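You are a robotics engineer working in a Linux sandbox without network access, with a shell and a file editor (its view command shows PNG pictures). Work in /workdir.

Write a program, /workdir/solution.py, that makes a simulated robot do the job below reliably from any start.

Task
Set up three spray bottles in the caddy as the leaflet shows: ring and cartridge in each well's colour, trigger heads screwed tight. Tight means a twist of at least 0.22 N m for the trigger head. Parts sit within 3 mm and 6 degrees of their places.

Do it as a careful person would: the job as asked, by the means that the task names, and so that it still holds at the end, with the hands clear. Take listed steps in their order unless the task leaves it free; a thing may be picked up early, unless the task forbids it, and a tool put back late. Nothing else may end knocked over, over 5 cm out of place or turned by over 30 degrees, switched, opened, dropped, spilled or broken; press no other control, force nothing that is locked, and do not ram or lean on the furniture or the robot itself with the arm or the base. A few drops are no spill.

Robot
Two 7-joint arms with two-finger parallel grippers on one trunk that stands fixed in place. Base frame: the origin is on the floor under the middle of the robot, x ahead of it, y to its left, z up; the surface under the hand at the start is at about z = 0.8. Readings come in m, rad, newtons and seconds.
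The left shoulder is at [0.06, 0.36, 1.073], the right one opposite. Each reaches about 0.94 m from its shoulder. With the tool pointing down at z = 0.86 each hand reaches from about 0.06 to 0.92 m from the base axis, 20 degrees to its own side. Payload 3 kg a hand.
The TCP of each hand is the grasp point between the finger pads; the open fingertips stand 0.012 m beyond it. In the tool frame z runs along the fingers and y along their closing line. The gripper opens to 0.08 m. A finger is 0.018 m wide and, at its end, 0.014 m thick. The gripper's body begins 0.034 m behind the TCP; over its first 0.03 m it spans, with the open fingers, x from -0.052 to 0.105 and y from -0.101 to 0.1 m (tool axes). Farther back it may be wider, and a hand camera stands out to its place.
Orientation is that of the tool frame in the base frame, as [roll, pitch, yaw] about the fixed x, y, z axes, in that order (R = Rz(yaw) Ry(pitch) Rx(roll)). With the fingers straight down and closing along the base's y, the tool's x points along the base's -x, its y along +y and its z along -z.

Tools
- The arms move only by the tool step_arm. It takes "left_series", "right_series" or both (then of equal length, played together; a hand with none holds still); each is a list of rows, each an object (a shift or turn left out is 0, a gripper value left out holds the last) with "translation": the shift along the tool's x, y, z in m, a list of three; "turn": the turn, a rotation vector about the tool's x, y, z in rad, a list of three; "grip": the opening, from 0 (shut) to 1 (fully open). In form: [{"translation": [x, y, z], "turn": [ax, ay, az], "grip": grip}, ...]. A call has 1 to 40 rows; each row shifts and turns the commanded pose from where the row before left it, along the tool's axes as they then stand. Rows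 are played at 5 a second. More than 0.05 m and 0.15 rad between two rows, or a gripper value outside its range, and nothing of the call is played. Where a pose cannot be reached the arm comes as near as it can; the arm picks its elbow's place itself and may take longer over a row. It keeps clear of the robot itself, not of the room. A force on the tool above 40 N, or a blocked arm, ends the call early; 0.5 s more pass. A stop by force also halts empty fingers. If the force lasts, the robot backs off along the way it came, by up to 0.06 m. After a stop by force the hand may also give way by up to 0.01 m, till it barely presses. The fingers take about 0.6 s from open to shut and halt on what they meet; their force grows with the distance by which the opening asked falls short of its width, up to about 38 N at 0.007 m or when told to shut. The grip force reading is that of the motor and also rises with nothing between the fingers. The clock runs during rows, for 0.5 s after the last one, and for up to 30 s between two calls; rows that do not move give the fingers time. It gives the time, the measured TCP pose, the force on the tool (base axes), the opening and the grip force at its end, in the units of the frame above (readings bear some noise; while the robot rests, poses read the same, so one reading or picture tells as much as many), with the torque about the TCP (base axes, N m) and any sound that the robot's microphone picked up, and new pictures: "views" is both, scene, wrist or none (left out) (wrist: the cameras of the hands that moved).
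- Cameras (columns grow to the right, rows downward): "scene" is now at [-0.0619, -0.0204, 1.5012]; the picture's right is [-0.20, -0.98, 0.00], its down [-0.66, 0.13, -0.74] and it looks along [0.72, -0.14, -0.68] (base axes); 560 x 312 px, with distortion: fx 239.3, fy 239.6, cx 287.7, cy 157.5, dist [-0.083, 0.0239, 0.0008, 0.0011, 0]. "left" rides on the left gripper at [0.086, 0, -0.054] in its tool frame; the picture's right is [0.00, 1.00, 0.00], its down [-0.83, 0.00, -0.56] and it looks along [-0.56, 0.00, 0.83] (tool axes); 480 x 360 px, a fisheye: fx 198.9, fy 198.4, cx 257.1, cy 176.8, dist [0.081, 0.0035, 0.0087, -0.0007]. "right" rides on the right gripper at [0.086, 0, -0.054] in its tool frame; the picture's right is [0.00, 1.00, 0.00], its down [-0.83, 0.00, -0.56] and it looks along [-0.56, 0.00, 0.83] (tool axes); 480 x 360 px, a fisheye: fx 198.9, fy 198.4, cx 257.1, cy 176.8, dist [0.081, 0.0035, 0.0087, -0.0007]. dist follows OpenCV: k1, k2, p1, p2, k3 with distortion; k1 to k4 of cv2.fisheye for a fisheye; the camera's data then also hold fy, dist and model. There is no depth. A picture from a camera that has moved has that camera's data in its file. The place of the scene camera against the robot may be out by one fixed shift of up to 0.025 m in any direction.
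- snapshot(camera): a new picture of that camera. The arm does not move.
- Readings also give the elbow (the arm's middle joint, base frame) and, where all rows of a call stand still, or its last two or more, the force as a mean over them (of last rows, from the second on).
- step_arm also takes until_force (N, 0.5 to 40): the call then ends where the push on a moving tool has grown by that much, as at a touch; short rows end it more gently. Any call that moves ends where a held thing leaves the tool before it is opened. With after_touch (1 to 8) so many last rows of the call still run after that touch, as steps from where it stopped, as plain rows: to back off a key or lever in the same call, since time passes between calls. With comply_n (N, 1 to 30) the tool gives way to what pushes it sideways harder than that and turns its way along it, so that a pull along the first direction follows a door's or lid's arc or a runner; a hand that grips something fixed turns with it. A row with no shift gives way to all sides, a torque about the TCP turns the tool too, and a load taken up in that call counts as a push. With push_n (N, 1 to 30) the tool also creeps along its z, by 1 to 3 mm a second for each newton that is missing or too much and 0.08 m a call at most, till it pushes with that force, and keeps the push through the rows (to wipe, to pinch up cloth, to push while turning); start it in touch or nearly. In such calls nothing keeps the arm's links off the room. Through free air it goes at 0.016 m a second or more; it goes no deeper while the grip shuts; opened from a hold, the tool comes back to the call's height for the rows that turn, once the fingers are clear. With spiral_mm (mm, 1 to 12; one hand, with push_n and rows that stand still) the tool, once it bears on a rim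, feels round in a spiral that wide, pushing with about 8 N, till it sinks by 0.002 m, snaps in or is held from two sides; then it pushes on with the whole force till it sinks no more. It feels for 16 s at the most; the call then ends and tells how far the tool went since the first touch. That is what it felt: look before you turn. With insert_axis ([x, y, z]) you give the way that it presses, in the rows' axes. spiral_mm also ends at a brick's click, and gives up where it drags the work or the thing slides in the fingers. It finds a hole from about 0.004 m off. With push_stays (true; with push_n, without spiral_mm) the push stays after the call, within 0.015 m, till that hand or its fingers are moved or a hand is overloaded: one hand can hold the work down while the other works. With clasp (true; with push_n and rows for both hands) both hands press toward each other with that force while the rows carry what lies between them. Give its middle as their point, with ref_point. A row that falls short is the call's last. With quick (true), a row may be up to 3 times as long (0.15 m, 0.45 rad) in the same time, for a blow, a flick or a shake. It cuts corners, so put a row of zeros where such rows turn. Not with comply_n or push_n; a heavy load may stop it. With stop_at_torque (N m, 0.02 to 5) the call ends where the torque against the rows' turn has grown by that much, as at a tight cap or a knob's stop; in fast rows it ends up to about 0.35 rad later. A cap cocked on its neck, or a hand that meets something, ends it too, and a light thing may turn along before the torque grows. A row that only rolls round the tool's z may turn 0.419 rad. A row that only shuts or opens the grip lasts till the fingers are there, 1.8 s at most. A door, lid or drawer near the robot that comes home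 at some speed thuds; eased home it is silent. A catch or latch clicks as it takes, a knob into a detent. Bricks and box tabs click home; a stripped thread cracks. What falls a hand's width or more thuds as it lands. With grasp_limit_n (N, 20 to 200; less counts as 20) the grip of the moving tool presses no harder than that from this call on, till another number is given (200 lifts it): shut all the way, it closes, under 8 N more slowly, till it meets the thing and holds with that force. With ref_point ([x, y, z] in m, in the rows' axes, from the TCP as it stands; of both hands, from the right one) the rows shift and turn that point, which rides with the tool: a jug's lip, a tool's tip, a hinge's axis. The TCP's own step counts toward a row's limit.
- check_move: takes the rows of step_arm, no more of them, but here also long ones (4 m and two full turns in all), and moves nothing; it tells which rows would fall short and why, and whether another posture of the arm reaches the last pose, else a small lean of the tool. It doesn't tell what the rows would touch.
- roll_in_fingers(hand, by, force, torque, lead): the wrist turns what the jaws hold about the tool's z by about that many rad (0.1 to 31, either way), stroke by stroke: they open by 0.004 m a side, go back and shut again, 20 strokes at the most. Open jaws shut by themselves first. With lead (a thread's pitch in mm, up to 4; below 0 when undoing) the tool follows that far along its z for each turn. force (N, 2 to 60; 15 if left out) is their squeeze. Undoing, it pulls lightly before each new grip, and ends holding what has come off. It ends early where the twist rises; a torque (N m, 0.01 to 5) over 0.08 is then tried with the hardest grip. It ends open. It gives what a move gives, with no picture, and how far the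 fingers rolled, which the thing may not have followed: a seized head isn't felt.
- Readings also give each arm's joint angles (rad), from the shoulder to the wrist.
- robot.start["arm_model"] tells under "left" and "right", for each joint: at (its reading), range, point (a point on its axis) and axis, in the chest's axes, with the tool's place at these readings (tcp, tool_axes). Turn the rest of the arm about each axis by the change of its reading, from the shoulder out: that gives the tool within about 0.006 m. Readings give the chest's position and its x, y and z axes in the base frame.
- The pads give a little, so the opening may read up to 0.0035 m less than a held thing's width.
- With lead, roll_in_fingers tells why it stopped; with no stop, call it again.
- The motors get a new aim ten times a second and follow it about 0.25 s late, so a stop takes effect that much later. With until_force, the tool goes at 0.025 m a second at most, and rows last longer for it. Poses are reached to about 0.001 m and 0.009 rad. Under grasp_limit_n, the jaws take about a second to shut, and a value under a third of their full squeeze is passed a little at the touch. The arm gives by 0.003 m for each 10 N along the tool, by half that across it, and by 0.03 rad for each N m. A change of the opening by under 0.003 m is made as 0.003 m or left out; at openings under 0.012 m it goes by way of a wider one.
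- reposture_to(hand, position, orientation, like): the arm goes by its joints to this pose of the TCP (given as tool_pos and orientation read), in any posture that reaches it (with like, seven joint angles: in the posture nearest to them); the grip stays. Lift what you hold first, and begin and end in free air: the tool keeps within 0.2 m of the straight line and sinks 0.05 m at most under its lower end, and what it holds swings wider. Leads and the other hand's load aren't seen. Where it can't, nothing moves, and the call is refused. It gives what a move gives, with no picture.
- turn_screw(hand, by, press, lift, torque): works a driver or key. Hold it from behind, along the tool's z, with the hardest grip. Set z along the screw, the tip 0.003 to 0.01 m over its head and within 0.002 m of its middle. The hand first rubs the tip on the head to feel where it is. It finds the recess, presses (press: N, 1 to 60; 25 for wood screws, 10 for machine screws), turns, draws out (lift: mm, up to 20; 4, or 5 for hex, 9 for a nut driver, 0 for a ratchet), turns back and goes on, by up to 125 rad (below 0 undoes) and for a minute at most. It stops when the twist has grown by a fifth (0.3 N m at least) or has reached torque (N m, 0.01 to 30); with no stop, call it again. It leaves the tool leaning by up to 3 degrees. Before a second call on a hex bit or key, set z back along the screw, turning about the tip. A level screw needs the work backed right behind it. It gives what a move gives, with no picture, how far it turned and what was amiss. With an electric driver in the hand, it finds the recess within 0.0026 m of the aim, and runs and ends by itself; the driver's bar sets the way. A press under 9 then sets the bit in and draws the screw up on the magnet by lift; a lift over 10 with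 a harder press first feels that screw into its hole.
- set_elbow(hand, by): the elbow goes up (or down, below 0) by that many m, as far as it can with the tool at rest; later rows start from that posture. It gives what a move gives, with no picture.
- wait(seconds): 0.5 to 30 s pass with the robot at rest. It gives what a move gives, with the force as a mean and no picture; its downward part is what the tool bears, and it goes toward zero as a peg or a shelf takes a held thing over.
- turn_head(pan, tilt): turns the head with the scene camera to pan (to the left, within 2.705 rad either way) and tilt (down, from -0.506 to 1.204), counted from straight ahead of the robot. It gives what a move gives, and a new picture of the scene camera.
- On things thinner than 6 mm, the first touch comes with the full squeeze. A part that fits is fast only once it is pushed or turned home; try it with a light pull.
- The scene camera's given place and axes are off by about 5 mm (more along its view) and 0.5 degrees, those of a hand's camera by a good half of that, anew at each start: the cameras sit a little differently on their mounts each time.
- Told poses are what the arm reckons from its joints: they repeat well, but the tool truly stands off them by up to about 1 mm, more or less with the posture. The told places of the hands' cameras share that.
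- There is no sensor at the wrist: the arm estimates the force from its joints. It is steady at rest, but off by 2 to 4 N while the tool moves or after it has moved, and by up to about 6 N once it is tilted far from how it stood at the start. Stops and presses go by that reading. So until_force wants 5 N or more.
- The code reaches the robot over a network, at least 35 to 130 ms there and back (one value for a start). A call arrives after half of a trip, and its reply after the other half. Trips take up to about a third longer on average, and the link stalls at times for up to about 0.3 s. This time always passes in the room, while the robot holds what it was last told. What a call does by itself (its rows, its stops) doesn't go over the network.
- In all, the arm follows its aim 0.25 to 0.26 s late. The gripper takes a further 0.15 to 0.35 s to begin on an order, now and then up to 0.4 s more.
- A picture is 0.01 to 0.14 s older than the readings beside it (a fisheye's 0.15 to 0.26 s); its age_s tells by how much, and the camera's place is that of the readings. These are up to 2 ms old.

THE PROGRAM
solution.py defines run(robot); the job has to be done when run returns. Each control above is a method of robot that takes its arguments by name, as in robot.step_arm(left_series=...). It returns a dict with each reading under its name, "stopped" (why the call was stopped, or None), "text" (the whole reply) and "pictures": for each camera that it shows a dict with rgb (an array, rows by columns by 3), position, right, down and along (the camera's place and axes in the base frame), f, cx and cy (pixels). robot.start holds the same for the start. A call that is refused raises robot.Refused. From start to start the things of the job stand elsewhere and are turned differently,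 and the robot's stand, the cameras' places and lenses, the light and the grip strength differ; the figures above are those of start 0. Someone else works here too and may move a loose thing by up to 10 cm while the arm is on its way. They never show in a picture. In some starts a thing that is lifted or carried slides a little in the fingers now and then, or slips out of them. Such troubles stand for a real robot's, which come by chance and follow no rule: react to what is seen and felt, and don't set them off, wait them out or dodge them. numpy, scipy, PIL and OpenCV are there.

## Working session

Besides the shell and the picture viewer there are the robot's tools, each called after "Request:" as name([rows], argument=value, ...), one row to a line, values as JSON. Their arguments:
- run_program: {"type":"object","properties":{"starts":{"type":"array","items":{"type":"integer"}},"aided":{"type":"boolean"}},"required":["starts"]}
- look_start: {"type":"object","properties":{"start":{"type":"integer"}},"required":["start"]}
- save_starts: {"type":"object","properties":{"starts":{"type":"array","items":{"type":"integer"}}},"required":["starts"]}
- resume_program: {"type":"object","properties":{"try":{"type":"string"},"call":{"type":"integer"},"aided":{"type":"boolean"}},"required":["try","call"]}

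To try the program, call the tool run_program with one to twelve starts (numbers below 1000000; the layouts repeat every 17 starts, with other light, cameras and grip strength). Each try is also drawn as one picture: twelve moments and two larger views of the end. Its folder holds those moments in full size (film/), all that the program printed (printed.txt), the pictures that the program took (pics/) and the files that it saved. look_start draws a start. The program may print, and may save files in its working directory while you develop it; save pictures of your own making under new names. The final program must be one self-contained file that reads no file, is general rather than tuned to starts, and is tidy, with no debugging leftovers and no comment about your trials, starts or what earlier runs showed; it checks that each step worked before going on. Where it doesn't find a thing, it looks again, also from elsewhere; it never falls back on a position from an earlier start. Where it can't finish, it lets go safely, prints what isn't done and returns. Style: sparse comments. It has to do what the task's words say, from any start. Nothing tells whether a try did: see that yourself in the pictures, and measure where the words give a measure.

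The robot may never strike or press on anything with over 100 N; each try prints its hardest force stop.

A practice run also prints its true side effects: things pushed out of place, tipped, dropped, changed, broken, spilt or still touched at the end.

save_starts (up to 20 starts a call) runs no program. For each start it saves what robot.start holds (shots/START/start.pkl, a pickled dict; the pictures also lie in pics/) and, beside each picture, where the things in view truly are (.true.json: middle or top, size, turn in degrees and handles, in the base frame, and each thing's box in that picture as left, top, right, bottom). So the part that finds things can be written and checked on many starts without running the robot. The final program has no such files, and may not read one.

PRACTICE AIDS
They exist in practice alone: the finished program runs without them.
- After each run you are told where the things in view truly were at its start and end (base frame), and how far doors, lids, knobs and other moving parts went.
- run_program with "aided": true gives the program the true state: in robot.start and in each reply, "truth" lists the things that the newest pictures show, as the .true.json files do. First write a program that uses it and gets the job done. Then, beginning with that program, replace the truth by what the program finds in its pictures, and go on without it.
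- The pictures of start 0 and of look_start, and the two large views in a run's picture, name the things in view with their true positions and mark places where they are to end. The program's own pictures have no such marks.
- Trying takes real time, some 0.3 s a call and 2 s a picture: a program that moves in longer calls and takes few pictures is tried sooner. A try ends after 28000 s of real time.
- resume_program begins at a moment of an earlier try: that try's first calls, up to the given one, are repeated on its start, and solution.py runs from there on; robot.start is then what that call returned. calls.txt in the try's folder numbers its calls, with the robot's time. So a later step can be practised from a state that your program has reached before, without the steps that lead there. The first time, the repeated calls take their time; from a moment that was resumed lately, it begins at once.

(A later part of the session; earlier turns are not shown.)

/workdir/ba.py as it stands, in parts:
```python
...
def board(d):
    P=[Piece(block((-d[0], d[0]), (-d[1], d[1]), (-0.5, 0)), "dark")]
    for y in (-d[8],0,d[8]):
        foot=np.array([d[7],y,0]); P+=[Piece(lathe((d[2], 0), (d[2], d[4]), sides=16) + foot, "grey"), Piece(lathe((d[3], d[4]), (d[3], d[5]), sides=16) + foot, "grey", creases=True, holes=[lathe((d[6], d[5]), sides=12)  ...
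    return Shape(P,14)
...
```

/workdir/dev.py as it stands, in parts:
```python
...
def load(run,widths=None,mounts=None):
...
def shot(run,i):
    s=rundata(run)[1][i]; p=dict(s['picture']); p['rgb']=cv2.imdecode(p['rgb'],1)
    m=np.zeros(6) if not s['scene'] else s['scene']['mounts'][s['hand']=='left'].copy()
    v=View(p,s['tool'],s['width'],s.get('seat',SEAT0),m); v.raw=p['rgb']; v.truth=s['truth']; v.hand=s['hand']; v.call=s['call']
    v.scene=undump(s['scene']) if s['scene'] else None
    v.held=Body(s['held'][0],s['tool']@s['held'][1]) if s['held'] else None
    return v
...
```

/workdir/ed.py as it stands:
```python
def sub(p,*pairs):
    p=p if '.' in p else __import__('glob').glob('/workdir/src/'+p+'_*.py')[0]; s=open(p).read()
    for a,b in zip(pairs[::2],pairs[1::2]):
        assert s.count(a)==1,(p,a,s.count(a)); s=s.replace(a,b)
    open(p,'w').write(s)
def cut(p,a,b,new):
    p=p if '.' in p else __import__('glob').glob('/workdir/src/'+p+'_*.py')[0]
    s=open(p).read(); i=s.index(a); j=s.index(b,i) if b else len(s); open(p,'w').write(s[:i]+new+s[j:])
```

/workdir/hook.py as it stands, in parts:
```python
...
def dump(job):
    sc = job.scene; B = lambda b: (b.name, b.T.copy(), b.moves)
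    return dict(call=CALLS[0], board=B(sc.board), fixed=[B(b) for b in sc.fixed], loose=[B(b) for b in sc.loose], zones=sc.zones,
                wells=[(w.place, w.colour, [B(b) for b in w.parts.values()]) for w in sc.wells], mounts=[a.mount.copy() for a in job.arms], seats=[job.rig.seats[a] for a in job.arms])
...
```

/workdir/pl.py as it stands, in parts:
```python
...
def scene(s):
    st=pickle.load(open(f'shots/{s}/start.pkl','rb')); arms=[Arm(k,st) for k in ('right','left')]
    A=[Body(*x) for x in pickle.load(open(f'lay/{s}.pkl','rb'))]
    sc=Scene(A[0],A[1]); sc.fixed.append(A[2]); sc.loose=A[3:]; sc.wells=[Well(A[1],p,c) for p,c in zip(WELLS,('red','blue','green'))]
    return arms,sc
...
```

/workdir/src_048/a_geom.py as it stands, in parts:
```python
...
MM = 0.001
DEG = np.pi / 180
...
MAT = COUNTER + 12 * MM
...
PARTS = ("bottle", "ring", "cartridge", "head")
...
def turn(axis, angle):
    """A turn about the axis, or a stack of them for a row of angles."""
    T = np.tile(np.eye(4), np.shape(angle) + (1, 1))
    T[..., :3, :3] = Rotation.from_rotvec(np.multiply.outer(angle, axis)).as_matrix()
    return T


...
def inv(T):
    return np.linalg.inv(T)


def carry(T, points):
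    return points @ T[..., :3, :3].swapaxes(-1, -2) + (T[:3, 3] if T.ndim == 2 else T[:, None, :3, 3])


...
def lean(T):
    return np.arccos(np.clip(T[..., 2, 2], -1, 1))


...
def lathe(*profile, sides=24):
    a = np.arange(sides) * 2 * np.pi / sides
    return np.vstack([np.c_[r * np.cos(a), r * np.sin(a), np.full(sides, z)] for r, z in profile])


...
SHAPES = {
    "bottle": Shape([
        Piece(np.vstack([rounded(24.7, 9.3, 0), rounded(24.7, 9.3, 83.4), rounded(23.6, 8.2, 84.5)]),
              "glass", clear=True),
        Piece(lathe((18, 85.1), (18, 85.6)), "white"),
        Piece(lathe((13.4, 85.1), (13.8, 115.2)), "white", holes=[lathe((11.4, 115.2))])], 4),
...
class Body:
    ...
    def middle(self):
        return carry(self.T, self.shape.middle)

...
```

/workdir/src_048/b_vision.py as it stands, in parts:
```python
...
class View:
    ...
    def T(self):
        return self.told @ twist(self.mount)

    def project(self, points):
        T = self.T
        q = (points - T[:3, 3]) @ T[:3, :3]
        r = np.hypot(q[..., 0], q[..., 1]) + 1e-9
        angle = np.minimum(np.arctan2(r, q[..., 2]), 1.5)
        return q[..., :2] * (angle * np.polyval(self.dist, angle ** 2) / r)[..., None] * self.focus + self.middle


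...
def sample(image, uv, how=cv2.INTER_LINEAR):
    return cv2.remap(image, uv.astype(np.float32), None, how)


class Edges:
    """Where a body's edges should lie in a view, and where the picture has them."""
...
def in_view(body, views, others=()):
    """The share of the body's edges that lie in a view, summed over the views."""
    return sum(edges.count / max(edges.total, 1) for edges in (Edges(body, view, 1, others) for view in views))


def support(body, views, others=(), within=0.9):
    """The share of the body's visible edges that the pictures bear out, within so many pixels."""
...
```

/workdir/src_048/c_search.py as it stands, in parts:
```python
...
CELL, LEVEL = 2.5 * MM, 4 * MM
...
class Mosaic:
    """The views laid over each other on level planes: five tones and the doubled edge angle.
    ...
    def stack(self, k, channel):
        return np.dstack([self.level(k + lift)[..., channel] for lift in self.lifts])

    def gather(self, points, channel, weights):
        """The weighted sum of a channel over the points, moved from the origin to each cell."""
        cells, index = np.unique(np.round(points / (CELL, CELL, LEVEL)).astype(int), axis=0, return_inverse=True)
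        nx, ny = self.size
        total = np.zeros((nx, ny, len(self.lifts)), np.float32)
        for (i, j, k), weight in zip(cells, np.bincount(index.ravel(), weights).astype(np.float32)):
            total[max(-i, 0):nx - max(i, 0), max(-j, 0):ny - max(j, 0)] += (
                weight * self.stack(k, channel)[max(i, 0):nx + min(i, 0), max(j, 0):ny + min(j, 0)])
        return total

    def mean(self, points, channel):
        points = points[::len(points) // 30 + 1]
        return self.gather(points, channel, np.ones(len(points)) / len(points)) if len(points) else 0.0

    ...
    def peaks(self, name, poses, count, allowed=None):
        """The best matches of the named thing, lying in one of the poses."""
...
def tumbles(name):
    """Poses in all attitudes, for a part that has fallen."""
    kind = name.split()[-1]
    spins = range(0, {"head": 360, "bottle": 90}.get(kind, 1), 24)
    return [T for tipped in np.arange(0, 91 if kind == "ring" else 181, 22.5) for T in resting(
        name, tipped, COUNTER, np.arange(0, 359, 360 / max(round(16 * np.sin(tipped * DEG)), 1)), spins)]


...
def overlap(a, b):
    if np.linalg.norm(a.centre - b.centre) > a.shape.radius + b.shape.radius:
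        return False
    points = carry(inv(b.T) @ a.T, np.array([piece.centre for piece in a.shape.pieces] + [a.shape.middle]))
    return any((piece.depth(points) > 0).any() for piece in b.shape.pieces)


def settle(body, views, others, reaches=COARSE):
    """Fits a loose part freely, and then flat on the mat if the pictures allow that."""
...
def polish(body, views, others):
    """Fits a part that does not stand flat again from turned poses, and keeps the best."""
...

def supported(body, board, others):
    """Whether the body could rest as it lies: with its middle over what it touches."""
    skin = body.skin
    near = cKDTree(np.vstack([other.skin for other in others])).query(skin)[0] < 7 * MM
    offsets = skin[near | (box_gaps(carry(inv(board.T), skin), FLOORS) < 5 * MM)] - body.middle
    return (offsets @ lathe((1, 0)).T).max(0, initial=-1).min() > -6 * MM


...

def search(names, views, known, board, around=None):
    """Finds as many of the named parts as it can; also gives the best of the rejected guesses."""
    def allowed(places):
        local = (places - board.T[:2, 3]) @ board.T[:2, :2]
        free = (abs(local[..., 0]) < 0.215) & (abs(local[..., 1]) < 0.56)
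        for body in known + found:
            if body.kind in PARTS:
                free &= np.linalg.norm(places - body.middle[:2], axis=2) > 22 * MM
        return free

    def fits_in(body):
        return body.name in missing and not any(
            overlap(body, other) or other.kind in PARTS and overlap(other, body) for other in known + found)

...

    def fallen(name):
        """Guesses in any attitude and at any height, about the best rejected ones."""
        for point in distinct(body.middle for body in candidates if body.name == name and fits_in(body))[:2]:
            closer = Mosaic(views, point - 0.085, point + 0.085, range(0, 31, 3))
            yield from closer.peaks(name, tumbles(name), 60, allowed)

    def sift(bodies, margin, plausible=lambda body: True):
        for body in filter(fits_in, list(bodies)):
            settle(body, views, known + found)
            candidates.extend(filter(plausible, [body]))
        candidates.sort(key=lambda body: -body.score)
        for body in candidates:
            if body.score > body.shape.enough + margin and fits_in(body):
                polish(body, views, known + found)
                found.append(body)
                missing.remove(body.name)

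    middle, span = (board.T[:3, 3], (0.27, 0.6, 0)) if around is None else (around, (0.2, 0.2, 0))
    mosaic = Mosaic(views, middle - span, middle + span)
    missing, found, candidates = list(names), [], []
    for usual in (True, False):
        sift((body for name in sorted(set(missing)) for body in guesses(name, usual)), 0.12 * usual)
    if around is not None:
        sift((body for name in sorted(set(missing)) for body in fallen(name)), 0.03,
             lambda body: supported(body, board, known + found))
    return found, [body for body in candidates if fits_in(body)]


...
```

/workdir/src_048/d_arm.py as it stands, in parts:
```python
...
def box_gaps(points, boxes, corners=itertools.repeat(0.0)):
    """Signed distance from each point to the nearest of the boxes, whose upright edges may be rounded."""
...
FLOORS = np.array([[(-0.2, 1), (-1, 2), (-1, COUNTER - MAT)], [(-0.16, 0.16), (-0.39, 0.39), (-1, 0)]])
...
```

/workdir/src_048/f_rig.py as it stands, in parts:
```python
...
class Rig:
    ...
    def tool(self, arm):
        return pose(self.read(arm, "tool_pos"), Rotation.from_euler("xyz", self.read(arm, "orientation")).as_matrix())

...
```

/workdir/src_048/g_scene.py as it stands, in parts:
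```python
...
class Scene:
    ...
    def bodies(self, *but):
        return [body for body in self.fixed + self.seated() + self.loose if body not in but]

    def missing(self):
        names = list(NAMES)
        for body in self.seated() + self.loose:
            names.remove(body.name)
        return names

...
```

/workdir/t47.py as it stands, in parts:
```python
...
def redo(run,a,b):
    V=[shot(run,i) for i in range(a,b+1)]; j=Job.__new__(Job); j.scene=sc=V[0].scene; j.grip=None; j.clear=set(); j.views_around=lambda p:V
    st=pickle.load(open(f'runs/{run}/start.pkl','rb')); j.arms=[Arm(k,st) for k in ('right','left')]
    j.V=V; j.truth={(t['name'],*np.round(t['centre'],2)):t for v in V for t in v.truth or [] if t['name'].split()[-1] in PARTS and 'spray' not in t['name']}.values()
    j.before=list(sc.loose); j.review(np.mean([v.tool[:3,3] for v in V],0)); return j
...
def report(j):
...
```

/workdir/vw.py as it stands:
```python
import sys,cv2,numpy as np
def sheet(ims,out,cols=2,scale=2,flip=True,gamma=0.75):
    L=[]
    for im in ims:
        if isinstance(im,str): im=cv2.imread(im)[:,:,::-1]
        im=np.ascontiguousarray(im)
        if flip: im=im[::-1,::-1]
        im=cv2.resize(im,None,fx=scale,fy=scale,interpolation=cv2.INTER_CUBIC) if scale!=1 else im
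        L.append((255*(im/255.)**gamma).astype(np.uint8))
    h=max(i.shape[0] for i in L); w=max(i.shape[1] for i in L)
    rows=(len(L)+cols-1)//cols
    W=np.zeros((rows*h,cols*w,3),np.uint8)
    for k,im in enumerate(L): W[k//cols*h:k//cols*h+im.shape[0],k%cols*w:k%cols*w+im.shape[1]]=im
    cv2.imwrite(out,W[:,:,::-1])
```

View /workdir/v/a.png

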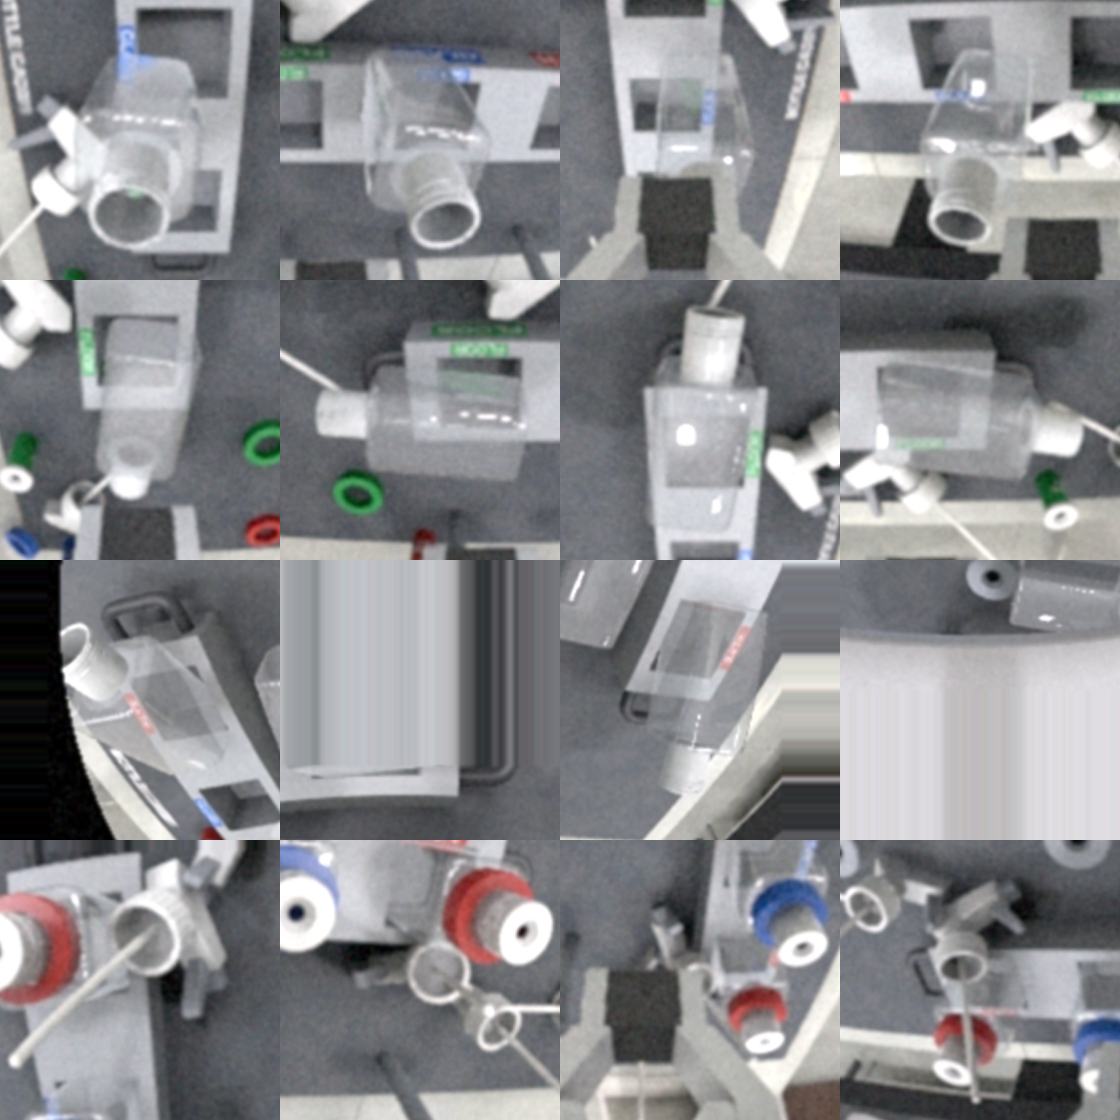

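```bash
cd /workdir; cat > t50.py <<'E'
from t47 import *
CASES=(('047_start205',15,(-56,-25,98),'bottle',0),('047_start205',41,(-32,-135,65),'bottle',88),('047_start202',62,(-34,125,68),'bottle',None),('047_start205',108,(7,82,80),'head',155))
def truepose(run,a,p,name,tilt):
    V=[shot(run,i) for i in range(a,a+4)]; sc=V[0].scene; pt=sc.board.T[:3,3]+np.array(p)*MM
    t=min((t for v in V for t in v.truth or []),key=lambda t:np.linalg.norm(pt-t['centre'])); tilt=t['tilt']; pt=np.array(t['centre'])
    sh=SHAPES[name]; best=None; others=[sc.board]+sc.bodies()
    G=[]
    for yaw in range(0,360,20):
        for spin in (range(0,90,30) if name=='bottle' else range(0,360,30)):
            A=turn(Z,yaw*DEG)@turn(Y,tilt*DEG)@turn(Z,spin*DEG); c=carry(A,sh.corners); A[:3,3]=pt-(c.min(0)+c.max(0))/2
            b=Body(name,A); b.score=support(b,V,others,2.5); G.append(b)
    G.sort(key=lambda b:-b.score)
    for b in G[:15]: settle(b,V,others)
    b=max(G[:15],key=lambda b:b.score); return V,sc,b,t
if __name__=='__main__':
    out=[]
    for c in CASES:
        V,sc,b,t=truepose(*c); print(c[:2],t['tilt'],lean(b.T)/DEG,b.score,(b.centre-t['centre'])*1000,'supported',supported(b,sc.board,[sc.board]+sc.bodies()),'around',(np.mean([v.tool[:3,3] for v in V],0)-b.centre)[:2]*1000,flush=True); out.append(b.T)
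    pickle.dump(out,open('lay/true50.pkl','wb'))
E
export OMP_NUM_THREADS=1; python t50.py; cat m1.log
```

```text
('047_start205', 15) 0 0.0985770093422284 0.633673778531952 [ 0.0663 -0.0877  0.0411] supported True around [ 14.2837 -44.2873]
('047_start205', 41) 88 88.52215132458655 0.6211405062155816 [-0.4445 -0.0995  0.6516] supported True around [-2.3555 34.6495]
('047_start202', 62) 61 60.65207110925621 0.5484877699168014 [-0.2405  0.1479 -0.2367] supported True around [197.9655  -6.1979]
('047_start205', 108) 155 155.18657615124502 0.28193481294773526 [ 7.5124  6.8807 12.8913] supported True around [  36.0626 -121.0807]
== 0 calls 325 short 0.0  37s (29)  hH(100,-56)>m(10,-286)rR59 c28g4.1; hH(-65,-299)>pPr c17g4.0; hH(102,-116)>wr c14; hH(-138,-140)>m(-145,-194)rR4 c21; hH(-79,-233)>pPr c17g4.0; hH(102,-116)>wr c16; hH(152,223)>m(-91,370)l c28; hH(-92,293)>pPr c18g3.9; hH(102,-116)>wr c19; OK
== 1 calls 299 short 0.0  40s (29)  hH(92,-32)>m(-71,-170)rR4 c19g2.5; bB(-10,413)>wl c13g2.4; hH(-71,-247)>pPr c4g4.1; hH(-152,-109)>m(-144,-195)r c8; hH(-77,-233)>pPr c4g4.1; hH(36,262)>m(-144,-195)r c8; hH(-77,-233)>pPr c4g4.1; OK
== 2 calls 285 short 0.0  37s (25)  hH(152,-34)>m(-153,-127)rR4 c16g3.3; hH(-104,-186)>pPr c4g4.1; hH(-67,-395)>pPr c8; hH(116,-163)>m(-113,-167)rR12 c9; hH(-63,-226)>pPr c4g4.1; OK
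```

```bash
cd /workdir; cat > t51.py <<'E'
from t50 import *
TT=pickle.load(open('lay/true50.pkl','rb'))
import dev
for c,T in list(zip(CASES,TT))[:3]:
    run,a,p,name,_=c; V=[shot(run,i) for i in range(a,a+4)]; sc=V[0].scene; true=Body(name,T); known=[sc.board]+sc.bodies()
    around=np.mean([v.tool[:3,3] for v in V],0)
    found,cands=search([name],V,known,sc.board,around)
    print(c[:2],'found',found,[(np.round((b.middle-true.middle)*1000).astype(int).tolist(),round(lean(b.T)/DEG),round(b.score,2)) for b in cands[:8]])
    m=Mosaic(V,true.middle-.085,true.middle+.085,range(0,31,3))
    P=m.peaks(name,tumbles(name),200)
    print([(i,np.round((b.middle-true.middle)*1000).astype(int).tolist(),round(np.arccos(b.T[:3,2]@T[:3,2])/DEG)) for i,b in enumerate(P) if np.linalg.norm(b.middle-true.middle)<.02 and b.T[:3,2]@T[:3,2]>.9])
    print('top',[(np.round((b.middle-true.middle)*1000).astype(int).tolist(),round(lean(b.T)/DEG)) for b in P[:8]])
E
export OMP_NUM_THREADS=1; python t51.py
```

```text
('047_start205', 15) found [] [([208, 181, -50], 29, np.float64(0.35)), ([181, 64, -8], 89, np.float64(0.35)), ([147, 91, 27], 91, np.float64(0.3)), ([24, -80, -22], 158, np.float64(0.28)), ([165, 142, 42], 134, np.float64(0.28)), ([186, 86, 11], 90, np.float64(0.27)), ([24, -79, -35], 88, np.float64(0.27)), ([25, -60, -29], 44, np.float64(0.26))]
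[(3, [-2, -3, -4], 0)]
top [([10, 12, -8], 180), ([18, 62, 32], 0), ([3, 60, 65], 158), ([-2, -3, -4], 0), ([15, 37, -44], 180), ([25, 20, -65], 112), ([10, 43, 33], 90), ([-27, 40, 9], 90)]
('047_start205', 41) found [] [([129, 210, 59], 86, np.float64(0.4)), ([129, 210, 59], 85, np.float64(0.39)), ([184, 299, -12], 36, np.float64(0.31)), ([166, 260, 20], 111, np.float64(0.3)), ([167, 210, 30], 89, np.float64(0.28)), ([164, 222, -14], 17, np.float64(0.26)), ([194, 103, -22], 173, np.float64(0.26)), ([173, 252, -21], 43, np.float64(0.25))]
[(0, [-2, -3, -2], 21), (1, [-5, 0, 7], 7), (2, [-5, 0, 11], 7), (17, [-2, 0, 19], 24)]
top [([-2, -3, -2], 68), ([-5, 0, 7], 90), ([-5, 0, 11], 90), ([-45, 35, 31], 90), ([0, 22, -29], 112), ([-47, 55, 43], 90), ([5, 3, 42], 45), ([-12, -52, 74], 180)]
('047_start202', 62) found [] [([229, 39, -52], 87, np.float64(0.36)), ([164, -88, 69], 90, np.float64(0.28)), ([231, 54, -45], 109, np.float64(0.27)), ([226, 72, -59], 90, np.float64(0.27)), ([164, -112, 65], 92, np.float64(0.27)), ([224, 29, -47], 108, np.float64(0.25)), ([164, -51, 54], 45, np.float64(0.25)), ([228, 29, -45], 108, np.float64(0.24))]
[(27, [-15, 0, -9], 17), (29, [-2, -3, -6], 17)]
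top [([15, -45, -20], 90), ([5, -35, -20], 112), ([5, -30, -33], 112), ([10, -45, -26], 90), ([5, -3, -31], 112), ([-15, -35, -51], 90), ([13, -5, -44], 90), ([-25, 42, 35], 180)]
```

```bash
cd /workdir; sed -i 's/c=carry(A,sh.corners); A\[:3,3\]=pt-(c.min(0)+c.max(0))\/2/A[:3,3]=pt-A[:3,:3]@sh.centre/' t50.py; sed -i "s/('047_start205',108,(7,82,80),'head',155))/('047_start205',108,(7,82,80),'head',155),('047_start202',57,(-34,125,68),'bottle',None),('047_start205',96,(45,152,77),'head',177))/" t50.py; export OMP_NUM_THREADS=1; python t50.py; cat m1.log | cut -c1-60; grep -h "DROP\|REVIEW" runs/047_start20[25]/log.txt | cut -c1-220
```

```text
('047_start205', 15) 0 0.0985770093422284 0.633673778531952 [ 0.0663 -0.0877  0.0411] supported True around [ 14.2837 -44.2873]
('047_start205', 41) 88 88.53698064413918 0.6216060770871815 [-0.4396 -0.096   0.6493] supported True around [-2.3604 34.646 ]
('047_start202', 62) 61 60.799991979334486 0.5368645881642397 [-0.2137  0.0823 -0.1812] supported True around [197.9387  -6.1323]
('047_start205', 108) 155 154.61175630568772 0.6465629781687467 [0.37   0.3729 0.339 ] supported True around [  43.205  -114.5729]
('047_start202', 57) 61 60.891269917575556 0.569323965111182 [-0.2224  0.198   0.1128] supported True around [  0.0224 -25.173 ]
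('047_start205', 96) 177 177.14490643824317 0.6428753164523232 [-0.3703 -0.4314  0.0141] supported True around [ -31.1047 -150.6186]
== 0 calls 325 short 0.0  37s (29)  hH(100,-56)>m(10,-286)rR
== 1 calls 299 short 0.0  40s (29)  hH(92,-32)>m(-71,-170)rR
== 2 calls 285 short 0.0  37s (25)  hH(152,-34)>m(-153,-127)
== 3 calls 307 short 0.1  57s (45)  bR(170,-14)>m(-109,-230)
== 4 calls 336 short 0.0  75s (60)  hH(156,4)>m(-113,-146)rR
== 5 calls 301 short 0.0  49s (41)  rR(103,-59)>m(69,-190)rR
[77 157s c42] REVIEW #15-18 local missing [] | unknown: | new:
[104 214s c45] DROP bottle [-48 135 127] tilt 1
[121 243s c56] REVIEW #23-26 local missing [] | unknown: spray head [351 202 133] t0 | new: bottle [ 36 328  58] t0 bottle [-25  53  65] t90
[131 274s c57] DROP bottle [ 56 266 174] tilt 0
[149 307s c58] REVIEW #28-31 local missing [] | unknown: spray head [351 202 133] t0 blue-topped spray bottle [351 200  99] t0 | new: bottle [-25  53  65] t90 bottle [ 59 247  58] t0
[159 327s c59] DROP bottle [-20  17 167] tilt 0
[176 355s c78] REVIEW #33-36 local missing [] | unknown: square bottle [-19  68  65] t88 spray head [351 202 133] t0 | new: bottle [-155   38   25] t91 bottle [164 119  93] t90
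[281 523s c89] REVIEW #57-60 local missing [] | unknown: square bottle [-34 125  68] t61 spray head [351 202 133] t0 | new:
[301 558s c108] REVIEW #62-65 local missing ['bottle'] | unknown: square bottle [-34 125  68] t61 spray head [351 202 133] t0 blue-topped spray bottle [351 200  99] t0 | new:
[365 706s c165] REVIEW #66-82 all missing ['bottle'] | unknown: square bottle [-34 125  68] t61 spray head [351 202 133] t0 blue-topped spray bottle [351 200  99] t0 | new: bottle [46 50 25] t90
[391 773s c183] REVIEW #85-88 local missing [] | unknown: spray head [351 202 133] t0 | new: bottle [46 50 25] t90 bottle [-34 125  69] t62
[72 152s c38] DROP bottle [-60 -14 127] tilt 0
[89 180s c54] REVIEW #15-18 local missing ['bottle'] | unknown: square bottle [-56 -25  98] t0 | new: bottle [-109  365   58] t0 bottle [ -9 413  54] t19
[166 360s c131] REVIEW #19-39 all missing [] | unknown: spray head [351 202 133] t0 blue-topped spray bottle [351 200  99] t0 | new: bottle [-109  365   58] t0 bottle [ -9 413  54] t19 bottle [-56 -25  98] t0
[175 398s c132] DROP bottle [-41 -71 143] tilt 0
[192 425s c151] REVIEW #41-44 local missing [] | unknown: | new: bottle [-109  365   58] t0 bottle [ -9 413  54] t19 bottle [ -33 -135   66] t89
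[261 574s c154] DROP green ring [  23 -144  184] tilt 0
[278 602s c158] REVIEW #55-58 local missing [] | unknown: | new: green ring [  28 -132    6] t0
[287 623s c159] DROP red ring [ 111 -338  138] tilt 0
[304 649s c162] REVIEW #60-63 local missing [] | unknown: | new: red ring [ 110 -338    8] t2
[333 702s c164] DROP blue ring [-157 -367  126] tilt 32
[349 726s c167] REVIEW #68-71 local missing [] | unknown: | new: blue ring [-165 -367    4] t30
[502 992s c177] DROP head [ 27   4 228] tilt 0
[518 1016s c187] REVIEW #96-99 local missing [] | unknown: spray head [351 202 133] t0 | new: head [ 37 262  25] t102 head [-152 -109   25] t102 head [ 45 152  77] t177
[573 1138s c197] DROP head [ 58 -34 224] tilt 0
[589 1163s c231] REVIEW #108-111 local missing ['head'] | unknown: trigger head [ 7 82 80] t155 spray head [351 202 133] t0 | new: head [ 37 262  25] t102 head [ 45 152  77] t177
[639 1281s c292] REVIEW #112-125 all missing ['head'] | unknown: trigger head [ 7 82 80] t155 spray head [351 202 133] t0 blue-topped spray bottle [351 200  99] t0 | new: head [ 36 262  26] t102 head [ 43 159  77] t177
[650 1335s c300] DROP head [ 30 265  85] tilt 103
[669 1366s c332] REVIEW #127-130 local missing ['head'] | unknown: trigger head [ 7 82 80] t155 spray head [351 202 133] t0 blue-topped spray bottle [351 200  99] t0 | new: head [ 43 158  77] t177 head [ 48 251  25] t102
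[714 1479s c370] REVIEW #131-143 all missing ['head'] | unknown: trigger head [ 7 82 80] t155 spray head [351 202 133] t0 | new: head [ 43 159  77] t177 head [ 48 252  25] t101
[877 1895s c570] REVIEW #152-177 all missing ['head'] | unknown: trigger head [ 7 88 80] t158 spray head [351 202 133] t0 blue-topped spray bottle [351 200  99] t0 | new: head [ 47 163  77] t177
[973 2173s c754] REVIEW #178-203 all missing ['head'] | unknown: trigger head [ 7 87 80] t158 spray head [351 201 133] t0 blue-topped spray bottle [351 199  99] t0 | new: head [ 47 163  77] t177
[1074 2464s c947] REVIEW #204-229 all missing ['head'] | unknown: trigger head [ 7 88 80] t158 spray head [351 202 133] t0 blue-topped spray bottle [351 200  99] t0 | new: head [ 47 163  77] t177
```

```bash
cd /workdir; cat > t52.py <<'E'
from t50 import *
TT=pickle.load(open('lay/true50.pkl','rb'))
def unexplained(view,known):
    keep=np.ones_like(view.valid)
    for body in known:
        e=Edges(body,view,2,[o for o in known if o is not body])
        if e.count:
            step=np.linalg.norm(e.slope,axis=1)[:,None]*(2.5*MM if body.kind in PARTS else 7*MM)
            for p,r in zip(e.uv+e.miss[:,None]*e.normal*0,e.normal[:,::-1]*(1,-1)*step): cv2.line(keep,np.round(p-r).astype(int),np.round(p+r).astype(int),0,4)
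    return keep
class M2(Mosaic):
    def level(self, k):
        i, j = np.mgrid[1.5:self.size[0]:4, 1.5:self.size[1]:4]
        points = np.dstack([self.low[0] + CELL * i, self.low[1] + CELL * j, np.full(i.shape, k * LEVEL)])
        total, weights = 0.0, 1.0
        for view in self.views:
            near = np.linalg.norm(points - view.T[:3, 3], axis=2, keepdims=True) ** -4
            fine = cv2.resize(np.dstack([view.project(points), near]).astype(np.float32), None, fx=4, fy=4)
            uv = fine[..., :2]
            weight = fine[..., 2] * cv2.erode(sample(view.valid, uv), None)
            rgb = sample(view.rgb, uv)
            gx, gy = (cv2.Sobel(rgb, -1, *order, scale=0.125) for order in ((0, 1), (1, 0)))
            xx, yy, xy = (cv2.transform(product, np.ones((1, 3))) for product in (gx * gx, gy * gy, gx * gy))
            edge = np.dstack([xx - yy, 2 * xy]) / (xx + yy + np.float32(2 * view.grain) ** 2)[..., None]
            edge *= sample(view.keep,uv)[...,None]
            total = total + weight[..., None] * np.dstack([sample(view.tones, uv), edge])
            weights = weights + weight
        return cv2.GaussianBlur(total / weights[..., None], (0, 0), 0.8)
if __name__=='__main__':
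  rows=[]
  for c,T in list(zip(CASES,TT)):
    run,a,p,name,_=c; V=[shot(run,i) for i in range(a,a+4)]; sc=V[0].scene; true=Body(name,T); known=[sc.board]+sc.bodies()
    around=np.mean([v.tool[:3,3] for v in V],0)
    for v in V: v.keep=unexplained(v,known)
    m=M2(V,around-.22,around+.22); k0=int(MAT/LEVEL)
    L=np.array([np.linalg.norm(m.level(k)[...,5:],axis=2) for k in range(k0-2,k0+32,2)])
    # energy that stands above the mat
    E=np.array([cv2.GaussianBlur(l**2,(0,0),7) for l in L])
    img=[(E[3:].max(0)),(E[3:].max(0)-E[:2].max(0)),E[3:].mean(0)]
    ij=((true.middle[:2]-m.low)/CELL).astype(int); row=[]
    for im in img:
        im=cv2.cvtColor((255*np.clip(im/im.max(),0,1)).astype(np.uint8),cv2.COLOR_GRAY2BGR); cv2.circle(im,(ij[1],ij[0]),10,(0,0,255),1); row.append(cv2.resize(im,(200,200)))
    rows.append(np.vstack(row+[cv2.resize((V[0].rgb*V[0].keep[...,None]*200).clip(0,255).astype(np.uint8)[...,::-1],(200,200))]))
  cv2.imwrite('v/a.png',np.hstack(rows))
E
export OMP_NUM_THREADS=1; python t52.py
```

```text
(no output)
```

View /workdir/v/a.png

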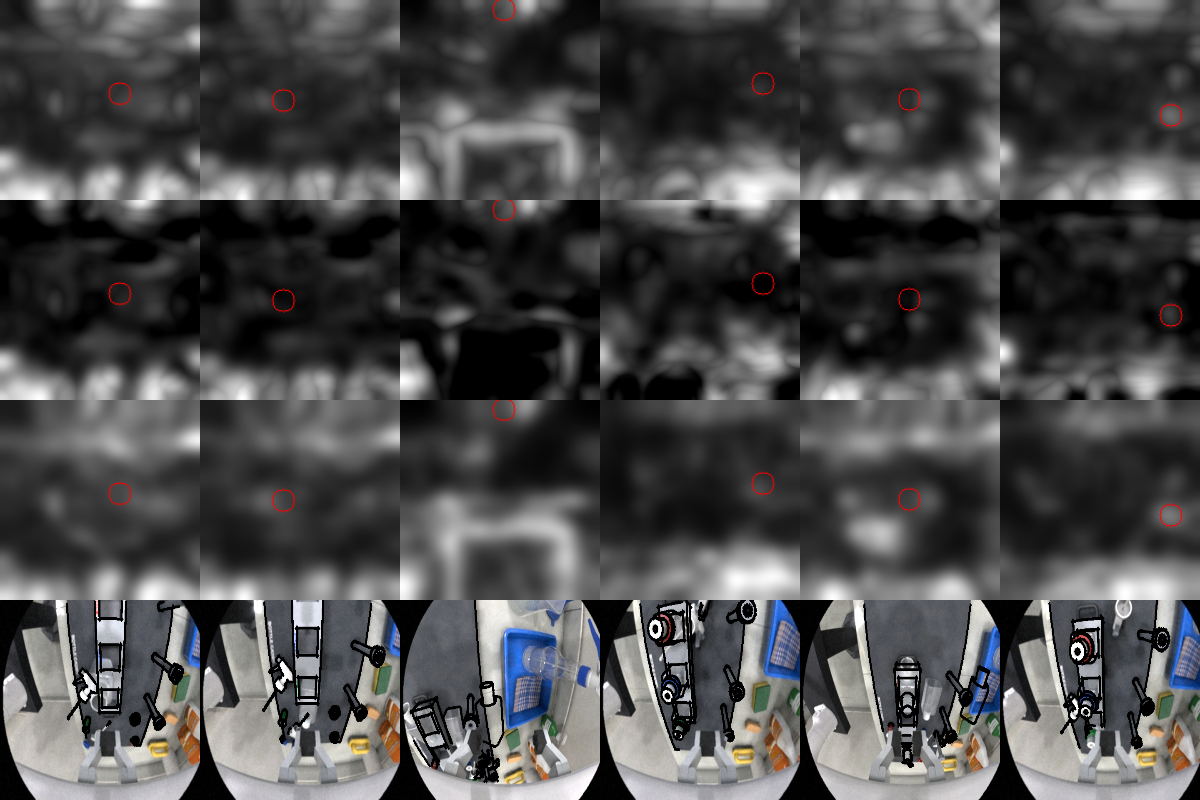

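```bash
cd /workdir; cat > t53.py <<'E'
from t52 import *
for c,T in list(zip(CASES,TT)):
    run,a,p,name,_=c; V=[shot(run,i) for i in range(a,a+4)]; sc=V[0].scene; true=Body(name,T); known=[sc.board]+sc.bodies(); board=sc.board
    if a in (62,): continue
    around=np.mean([v.tool[:3,3] for v in V],0)
    def allowed(places):
        local = (places - board.T[:2, 3]) @ board.T[:2, :2]
        free = (abs(local[..., 0]) < 0.215) & (abs(local[..., 1]) < 0.56)
        for body in known:
            if body.kind in PARTS: free &= np.linalg.norm(places - body.middle[:2], axis=2) > 22 * MM
        return free
    for v in V: v.keep=unexplained(v,known)
    for M in ((M2,) if sys.argv[1]=='2' else (Mosaic,)):
        t=time.time(); m=M(V,around-.19,around+.19,range(0,25,3)); P=m.peaks(name,tumbles(name),400,allowed); t1=time.time()-t
        good=lambda b:np.linalg.norm(b.middle-true.middle)<.02 and b.T[:3,2]@T[:3,2]>.9
        ok=[b for b in P if not any(overlap(b,o) or o.kind in PARTS and overlap(o,b) for o in known)]
        tree=cKDTree(np.vstack([o.skin for o in known]))
        touch=[b for b in ok if min(tree.query(b.skin)[0].min(),box_gaps(carry(inv(board.T), b.skin), FLOORS).min())<.012]
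        print(c[:2],M.__name__,f'{t1:.0f}s',[[i for i,b in enumerate(L) if good(b)][:3] for L in (P,ok,touch)],len(ok),len(touch),flush=True)
E
export OMP_NUM_THREADS=1; cat m1.log | cut -c1-50; (timeout 560 python t53.py 1 > o1.txt 2>&1 &) ; timeout 560 python t53.py 2; cat o1.txt
```

```text
== 0 calls 325 short 0.0  37s (29)  hH(100,-56)>m(
== 1 calls 299 short 0.0  40s (29)  hH(92,-32)>m(-
== 2 calls 285 short 0.0  37s (25)  hH(152,-34)>m(
== 3 calls 307 short 0.1  57s (45)  bR(170,-14)>m(
== 4 calls 336 short 0.0  75s (60)  hH(156,4)>m(-1
== 5 calls 301 short 0.0  49s (41)  rR(103,-59)>m(
== 6 calls 300 short 0.0  54s (45)  hH(161,-83)>m(
('047_start205', 15) M2 17s [[1], [1], [0]] 388 125
('047_start205', 41) M2 18s [[2, 38, 85], [2, 37, 84], [1, 10, 22]] 394 119
('047_start205', 108) M2 69s [[], [], []] 395 106
('047_start202', 57) M2 16s [[32, 42, 129], [], []] 370 181
('047_start205', 96) M2 62s [[28, 43, 65], [28, 43, 64], [1, 3, 10]] 385 164
('047_start205', 15) Mosaic 19s [[15], [9], [6]] 301 100
('047_start205', 41) Mosaic 21s [[4, 9, 25], [2, 5, 14], [0, 1, 5]] 308 89
('047_start205', 108) Mosaic 77s [[149], [147], [27]] 381 119
('047_start202', 57) Mosaic 17s [[5, 20, 36], [], []] 304 165
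```

```bash
cd /workdir; cat o1.txt; cat m1.log | sed 's/\(.\{40\}\).*\(.\{60\}\)$/\1 ... \2/'; pgrep -af "python (mock|t5)"; diff -rq src src_048
```

```text
('047_start205', 15) Mosaic 19s [[15], [9], [6]] 301 100
('047_start205', 41) Mosaic 21s [[4, 9, 25], [2, 5, 14], [0, 1, 5]] 308 89
('047_start205', 108) Mosaic 77s [[149], [147], [27]] 381 119
('047_start202', 57) Mosaic 17s [[5, 20, 36], [], []] 304 165
('047_start205', 96) Mosaic 61s [[24], [22], [2]] 368 175
== 0 calls 325 short 0.0  37s (29)  hH(1 ... ,370)l c28; hH(-92,293)>pPr c18g3.9; hH(102,-116)>wr c19; OK
== 1 calls 299 short 0.0  40s (29)  hH(9 ... .1; hH(36,262)>m(-144,-195)r c8; hH(-77,-233)>pPr c4g4.1; OK
== 2 calls 285 short 0.0  37s (25)  hH(1 ... H(116,-163)>m(-113,-167)rR12 c9; hH(-63,-226)>pPr c4g4.1; OK
== 3 calls 307 short 0.1  57s (45)  bR(1 ... .0; hH(100,235)>m(-64,-211)r c13; hH(11,-225)>pPr c4g4.0; OK
== 4 calls 336 short 0.0  75s (60)  hH(1 ... 2 c26g4.5; hH(-81,-286)>pPr c17g4.0; hH(102,-116)>wr c16; OK
== 5 calls 301 short 0.0  49s (41)  rR(1 ...  hH(76,28)>m(26,-150)rR4 c13g2.5; hH(26,-227)>pPr c4g3.9; OK
== 6 calls 300 short 0.0  54s (45)  hH(1 ... hH(38,76)>m(4,-348)rR59 c14g3.0; hH(-70,-334)>pPr c4g3.9; OK
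== 7 calls 291 short 0.0  124s (100)  hH ... ,-33)>m(-126,-370)rR4 c57g-1.0; hH(-126,-293)>pPr c7g4.2; OK
== 8 calls 298 short 0.0  102s (89)  hH( ... ; hH(-106,75)>m(184,-288)rR4 c9; hH(108,-274)>pPr c4g3.8; OK
```

```bash
cd /workdir; cat > e52.py <<'E'
from ed import *
sub('c','''        return np.dstack([self.level(k + lift)[..., channel] for lift in self.lifts])
''','''        return np.dstack([self.level(k + lift)[..., channel] for lift in self.lifts]).reshape(self.size[0], -1)
''','''        nx, ny = self.size
        total = np.zeros((nx, ny, len(self.lifts)), np.float32)
        for (i, j, k), weight in zip(cells, np.bincount(index.ravel(), weights).astype(np.float32)):
            total[max(-i, 0):nx - max(i, 0), max(-j, 0):ny - max(j, 0)] += (
                weight * self.stack(k, channel)[max(i, 0):nx + min(i, 0), max(j, 0):ny + min(j, 0)])
        return total
''','''        nx, ny = self.size * (1, len(self.lifts))
        total = np.zeros((nx, ny), np.float32)
        for (i, j, k), weight in zip(cells * (1, len(self.lifts), 1), np.bincount(index.ravel(), weights)):
            part = total[max(-i, 0):nx - max(i, 0), max(-j, 0):ny - max(j, 0)]
            cv2.scaleAdd(self.stack(k, channel)[max(i, 0):nx + min(i, 0), max(j, 0):ny + min(j, 0)], weight, part, part)
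        return total.reshape(*self.size, -1)
''')
cut('c','def supported(','def search(','''def contacts(body, board, others, reach):
    """The points of the body that lie so near to the floors or to the other bodies."""
    skin = body.skin
    gaps = cKDTree(np.vstack([other.skin for other in others])).query(skin, distance_upper_bound=2 * reach)[0]
    return skin[np.minimum(gaps - 2 * MM, box_gaps(carry(inv(board.T), skin), FLOORS)) < reach]


def supported(body, board, others):
    """Whether the body could rest as it lies: with its middle over what it touches."""
    offsets = contacts(body, board, others, 5 * MM) - body.middle
    return (offsets @ lathe((1, 0)).T).max(0, initial=-1).min() > -6 * MM


''')
cut('c','    def fallen(name):','    def sift(bodies','''    def fallen(name):
        """Guesses in any attitude and at any height."""
        raised = Mosaic(views, around - 0.19, around + 0.19, range(0, 25, 3))
        return [body for body in raised.peaks(name, tumbles(name), 400, allowed)
                if len(contacts(body, board, known + found, 11 * MM))]

''')
E
python e52.py; export OMP_NUM_THREADS=1; (python t47.py 047_start202 047_start204 > o1.txt 2>&1 &); timeout 570 python t47.py 047_start205; cat o1.txt
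```

```text
205 15 19s  OK bottle[-56 -25 98]t0 s0.63 e0;
205 41 20s  MISS bottle[ -32 -135 65]t88;
205 55 3s  OK green ring[ 28 -132 6]t0 s0.68 e1;
205 60 3s  OK red ring[ 110 -338 8]t1 s0.75 e2;
205 68 3s  OK blue ring[-165 -367 4]t30 s0.76 e1;
205 96 9s  OK head[ 45 152 77]t177 s0.64 e1;
205 108 42s  OK head[ 7 83 81]t155 s0.65 e1;
205 127 40s  OK head[ 48 251 25]t102 s0.80 e1; MISS head[ 7 82 80]t155;
202 15 5s  OK head[ -67 -156 24]t102 s0.81 e0;
202 23 24s  OK bottle[-25 53 65]t90 s0.64 e1;
202 28 1s  OK bottle[ 59 247 58]t0 s0.75 e1;
202 33 25s  OK bottle[-155 38 25]t91 s0.64 e1; MISS bottle[-19 68 65]t88;
202 57 3s  OK bottle[46 50 25]t90 s0.69 e1; MISS bottle[-34 125 68]t61;
202 62 27s  MISS bottle[-34 125 68]t61;
202 85 27s  OK bottle[-34 125 69]t62 s0.64 e1;
204 13 5s  OK head[-151 -161 24]t99 s0.83 e1; OK head[-151 -138 15]t91 s0.82 e1;
204 18 6s  OK head[ -75 -401 15]t94 s0.84 e2; OK red ring[ -71 -410 1]t18 s0.70 e1;
```

```bash
cd /workdir; cat > t54.py <<'E'
from t47 import *
import dev
run,a=sys.argv[1],int(sys.argv[2])
old=dev.search
def spy(names,views,known,board,around=None):
    f,c=old(names,views,known,board,around); r=lambda b:(b.name,np.round((b.centre-board.T[:3,3])*1000).astype(int).tolist(),round(lean(b.T)/DEG),round(float(b.score),2))
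    print('search',names,'known',[r(b) for b in known if b.kind in ('bottle','head')],'\n found',[r(b) for b in f],'\n rejected',[r(b) for b in c[:5]]); return f,c
dev.search=spy
j=redo(run,a,a+3); print([list(w.parts) for w in j.scene.wells],j.scene.missing(),report(j))
E
export OMP_NUM_THREADS=1; python t54.py 047_start205 41;  python t54.py 047_start202 57; python t54.py 047_start202 33; cat o1.txt | tail -n +9
```

```text
search ['bottle'] known [('head', [38, 262, 25], 102, 0.0), ('head', [-152, -109, 25], 101, 0.74), ('bottle', [-109, 365, 58], 0, 0.0), ('bottle', [-9, 413, 54], 19, 0.0), ('head', [-60, -255, 25], 101, 0.76)] 
 found [] 
 rejected [('bottle', [-36, -134, 73], 97, 0.39), ('bottle', [-29, -2, 48], 88, 0.39), ('bottle', [-34, -136, 60], 68, 0.32), ('bottle', [-33, -137, 65], 70, 0.31), ('bottle', [-82, -107, 53], 178, 0.3)]
[[], [], []] ['bottle']  MISS bottle[ -32 -135 65]t88;
search ['bottle'] known [('bottle', [-35, -101, 62], 0, 0.0), ('head', [66, -155, 24], 101, 0.0), ('head', [149, -123, 25], 102, 0.0), ('head', [-67, -156, 25], 102, 0.0), ('bottle', [164, 119, 93], 90, 0.0)] 
 found [('bottle', [46, 50, 25], 90, 0.69)] 
 rejected []
[[], [], ['bottle']] []  OK bottle[46 50 25]t90 s0.69 e1; MISS bottle[-34 125 68]t61;
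search ['bottle', 'bottle'] known [('bottle', [-35, -101, 62], 0, 0.0), ('head', [66, -155, 24], 101, 0.0), ('head', [149, -123, 25], 102, 0.0), ('head', [-67, -156, 25], 102, 0.77)] 
 found [('bottle', [-155, 38, 25], 91, 0.64)] 
 rejected [('bottle', [-20, 61, 49], 65, 0.37), ('bottle', [-39, 143, 48], 162, 0.33), ('bottle', [-21, 63, 54], 74, 0.32), ('bottle', [-34, 103, 75], 116, 0.32), ('bottle', [-41, 130, 49], 138, 0.31)]
[[], [], ['bottle']] ['bottle']  OK bottle[-155 38 25]t91 s0.64 e1; MISS bottle[-19 68 65]t88;
204 18 6s  OK head[ -75 -401 15]t94 s0.84 e2; OK red ring[ -71 -410 1]t18 s0.70 e1;
204 26 26s 
204 66 16s  BAD bottle[ 116 -370 37]t145 s0.61 e311;
```

```bash
cd /workdir; cat > e53.py <<'E'
from ed import *
cut('c','    def sift(bodies','    middle, span =','''    def sift(bodies, margin, plausible=lambda body: True, polished=0):
        bodies = list(filter(fits_in, bodies))
        for body in bodies:
            settle(body, views, known + found)
        for body in sorted(bodies, key=lambda body: -body.score)[:polished] * 2:
            polish(body, views, known + found)
        candidates.extend(filter(plausible, bodies))
        candidates.sort(key=lambda body: -body.score)
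        for body in candidates:
            if body.score > body.shape.enough + margin and fits_in(body):
                polish(body, views, known + found)
                found.append(body)
                missing.remove(body.name)

''')
sub('c','''    if around is not None:
        sift((body for name in sorted(set(missing)) for body in fallen(name)), 0.03,
             lambda body: supported(body, board, known + found))
''','''    for name in sorted(set(missing)) if around is not None else ():
        sift(fallen(name), 0.05, lambda body: in_view(body, views) > 1.5 and supported(body, board, known + found), 8)
''')
E
python e53.py; export OMP_NUM_THREADS=1; (python t47.py 047_start202 047_start204 047_start203 > o1.txt 2>&1 &); timeout 570 python t47.py 047_start205:15:41:108:127; sleep 100; cat o1.txt
```

```text
205 15 27s  OK bottle[-56 -25 98]t0 s0.63 e0;
205 41 30s  OK bottle[ -33 -135 66]t89 s0.62 e1;
205 108 57s  OK head[ 7 83 81]t155 s0.65 e1;
205 127 50s  OK head[ 48 251 25]t102 s0.80 e1; MISS head[ 7 82 80]t155;
202 15 5s  OK head[ -67 -156 24]t102 s0.81 e0;
202 23 31s  OK bottle[-25 53 65]t90 s0.64 e1;
202 28 1s  OK bottle[ 59 247 58]t0 s0.75 e1;
202 33 36s  OK bottle[-155 38 25]t91 s0.64 e1; OK bottle[-18 68 65]t87 s0.64 e1;
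202 57 3s  OK bottle[46 50 25]t90 s0.69 e1; MISS bottle[-34 125 68]t61;
202 62 34s  BAD bottle[-29 34 45]t91 s0.57 e79; MISS bottle[-34 125 68]t61;
202 85 35s  OK bottle[-34 125 69]t62 s0.64 e1;
204 13 5s  OK head[-151 -161 24]t99 s0.83 e1; OK head[-151 -138 15]t91 s0.82 e1;
204 18 6s  OK head[ -75 -401 15]t94 s0.84 e2; OK red ring[ -71 -410 1]t18 s0.70 e1;
204 26 40s 
204 66 20s 
203 18 31s 
```

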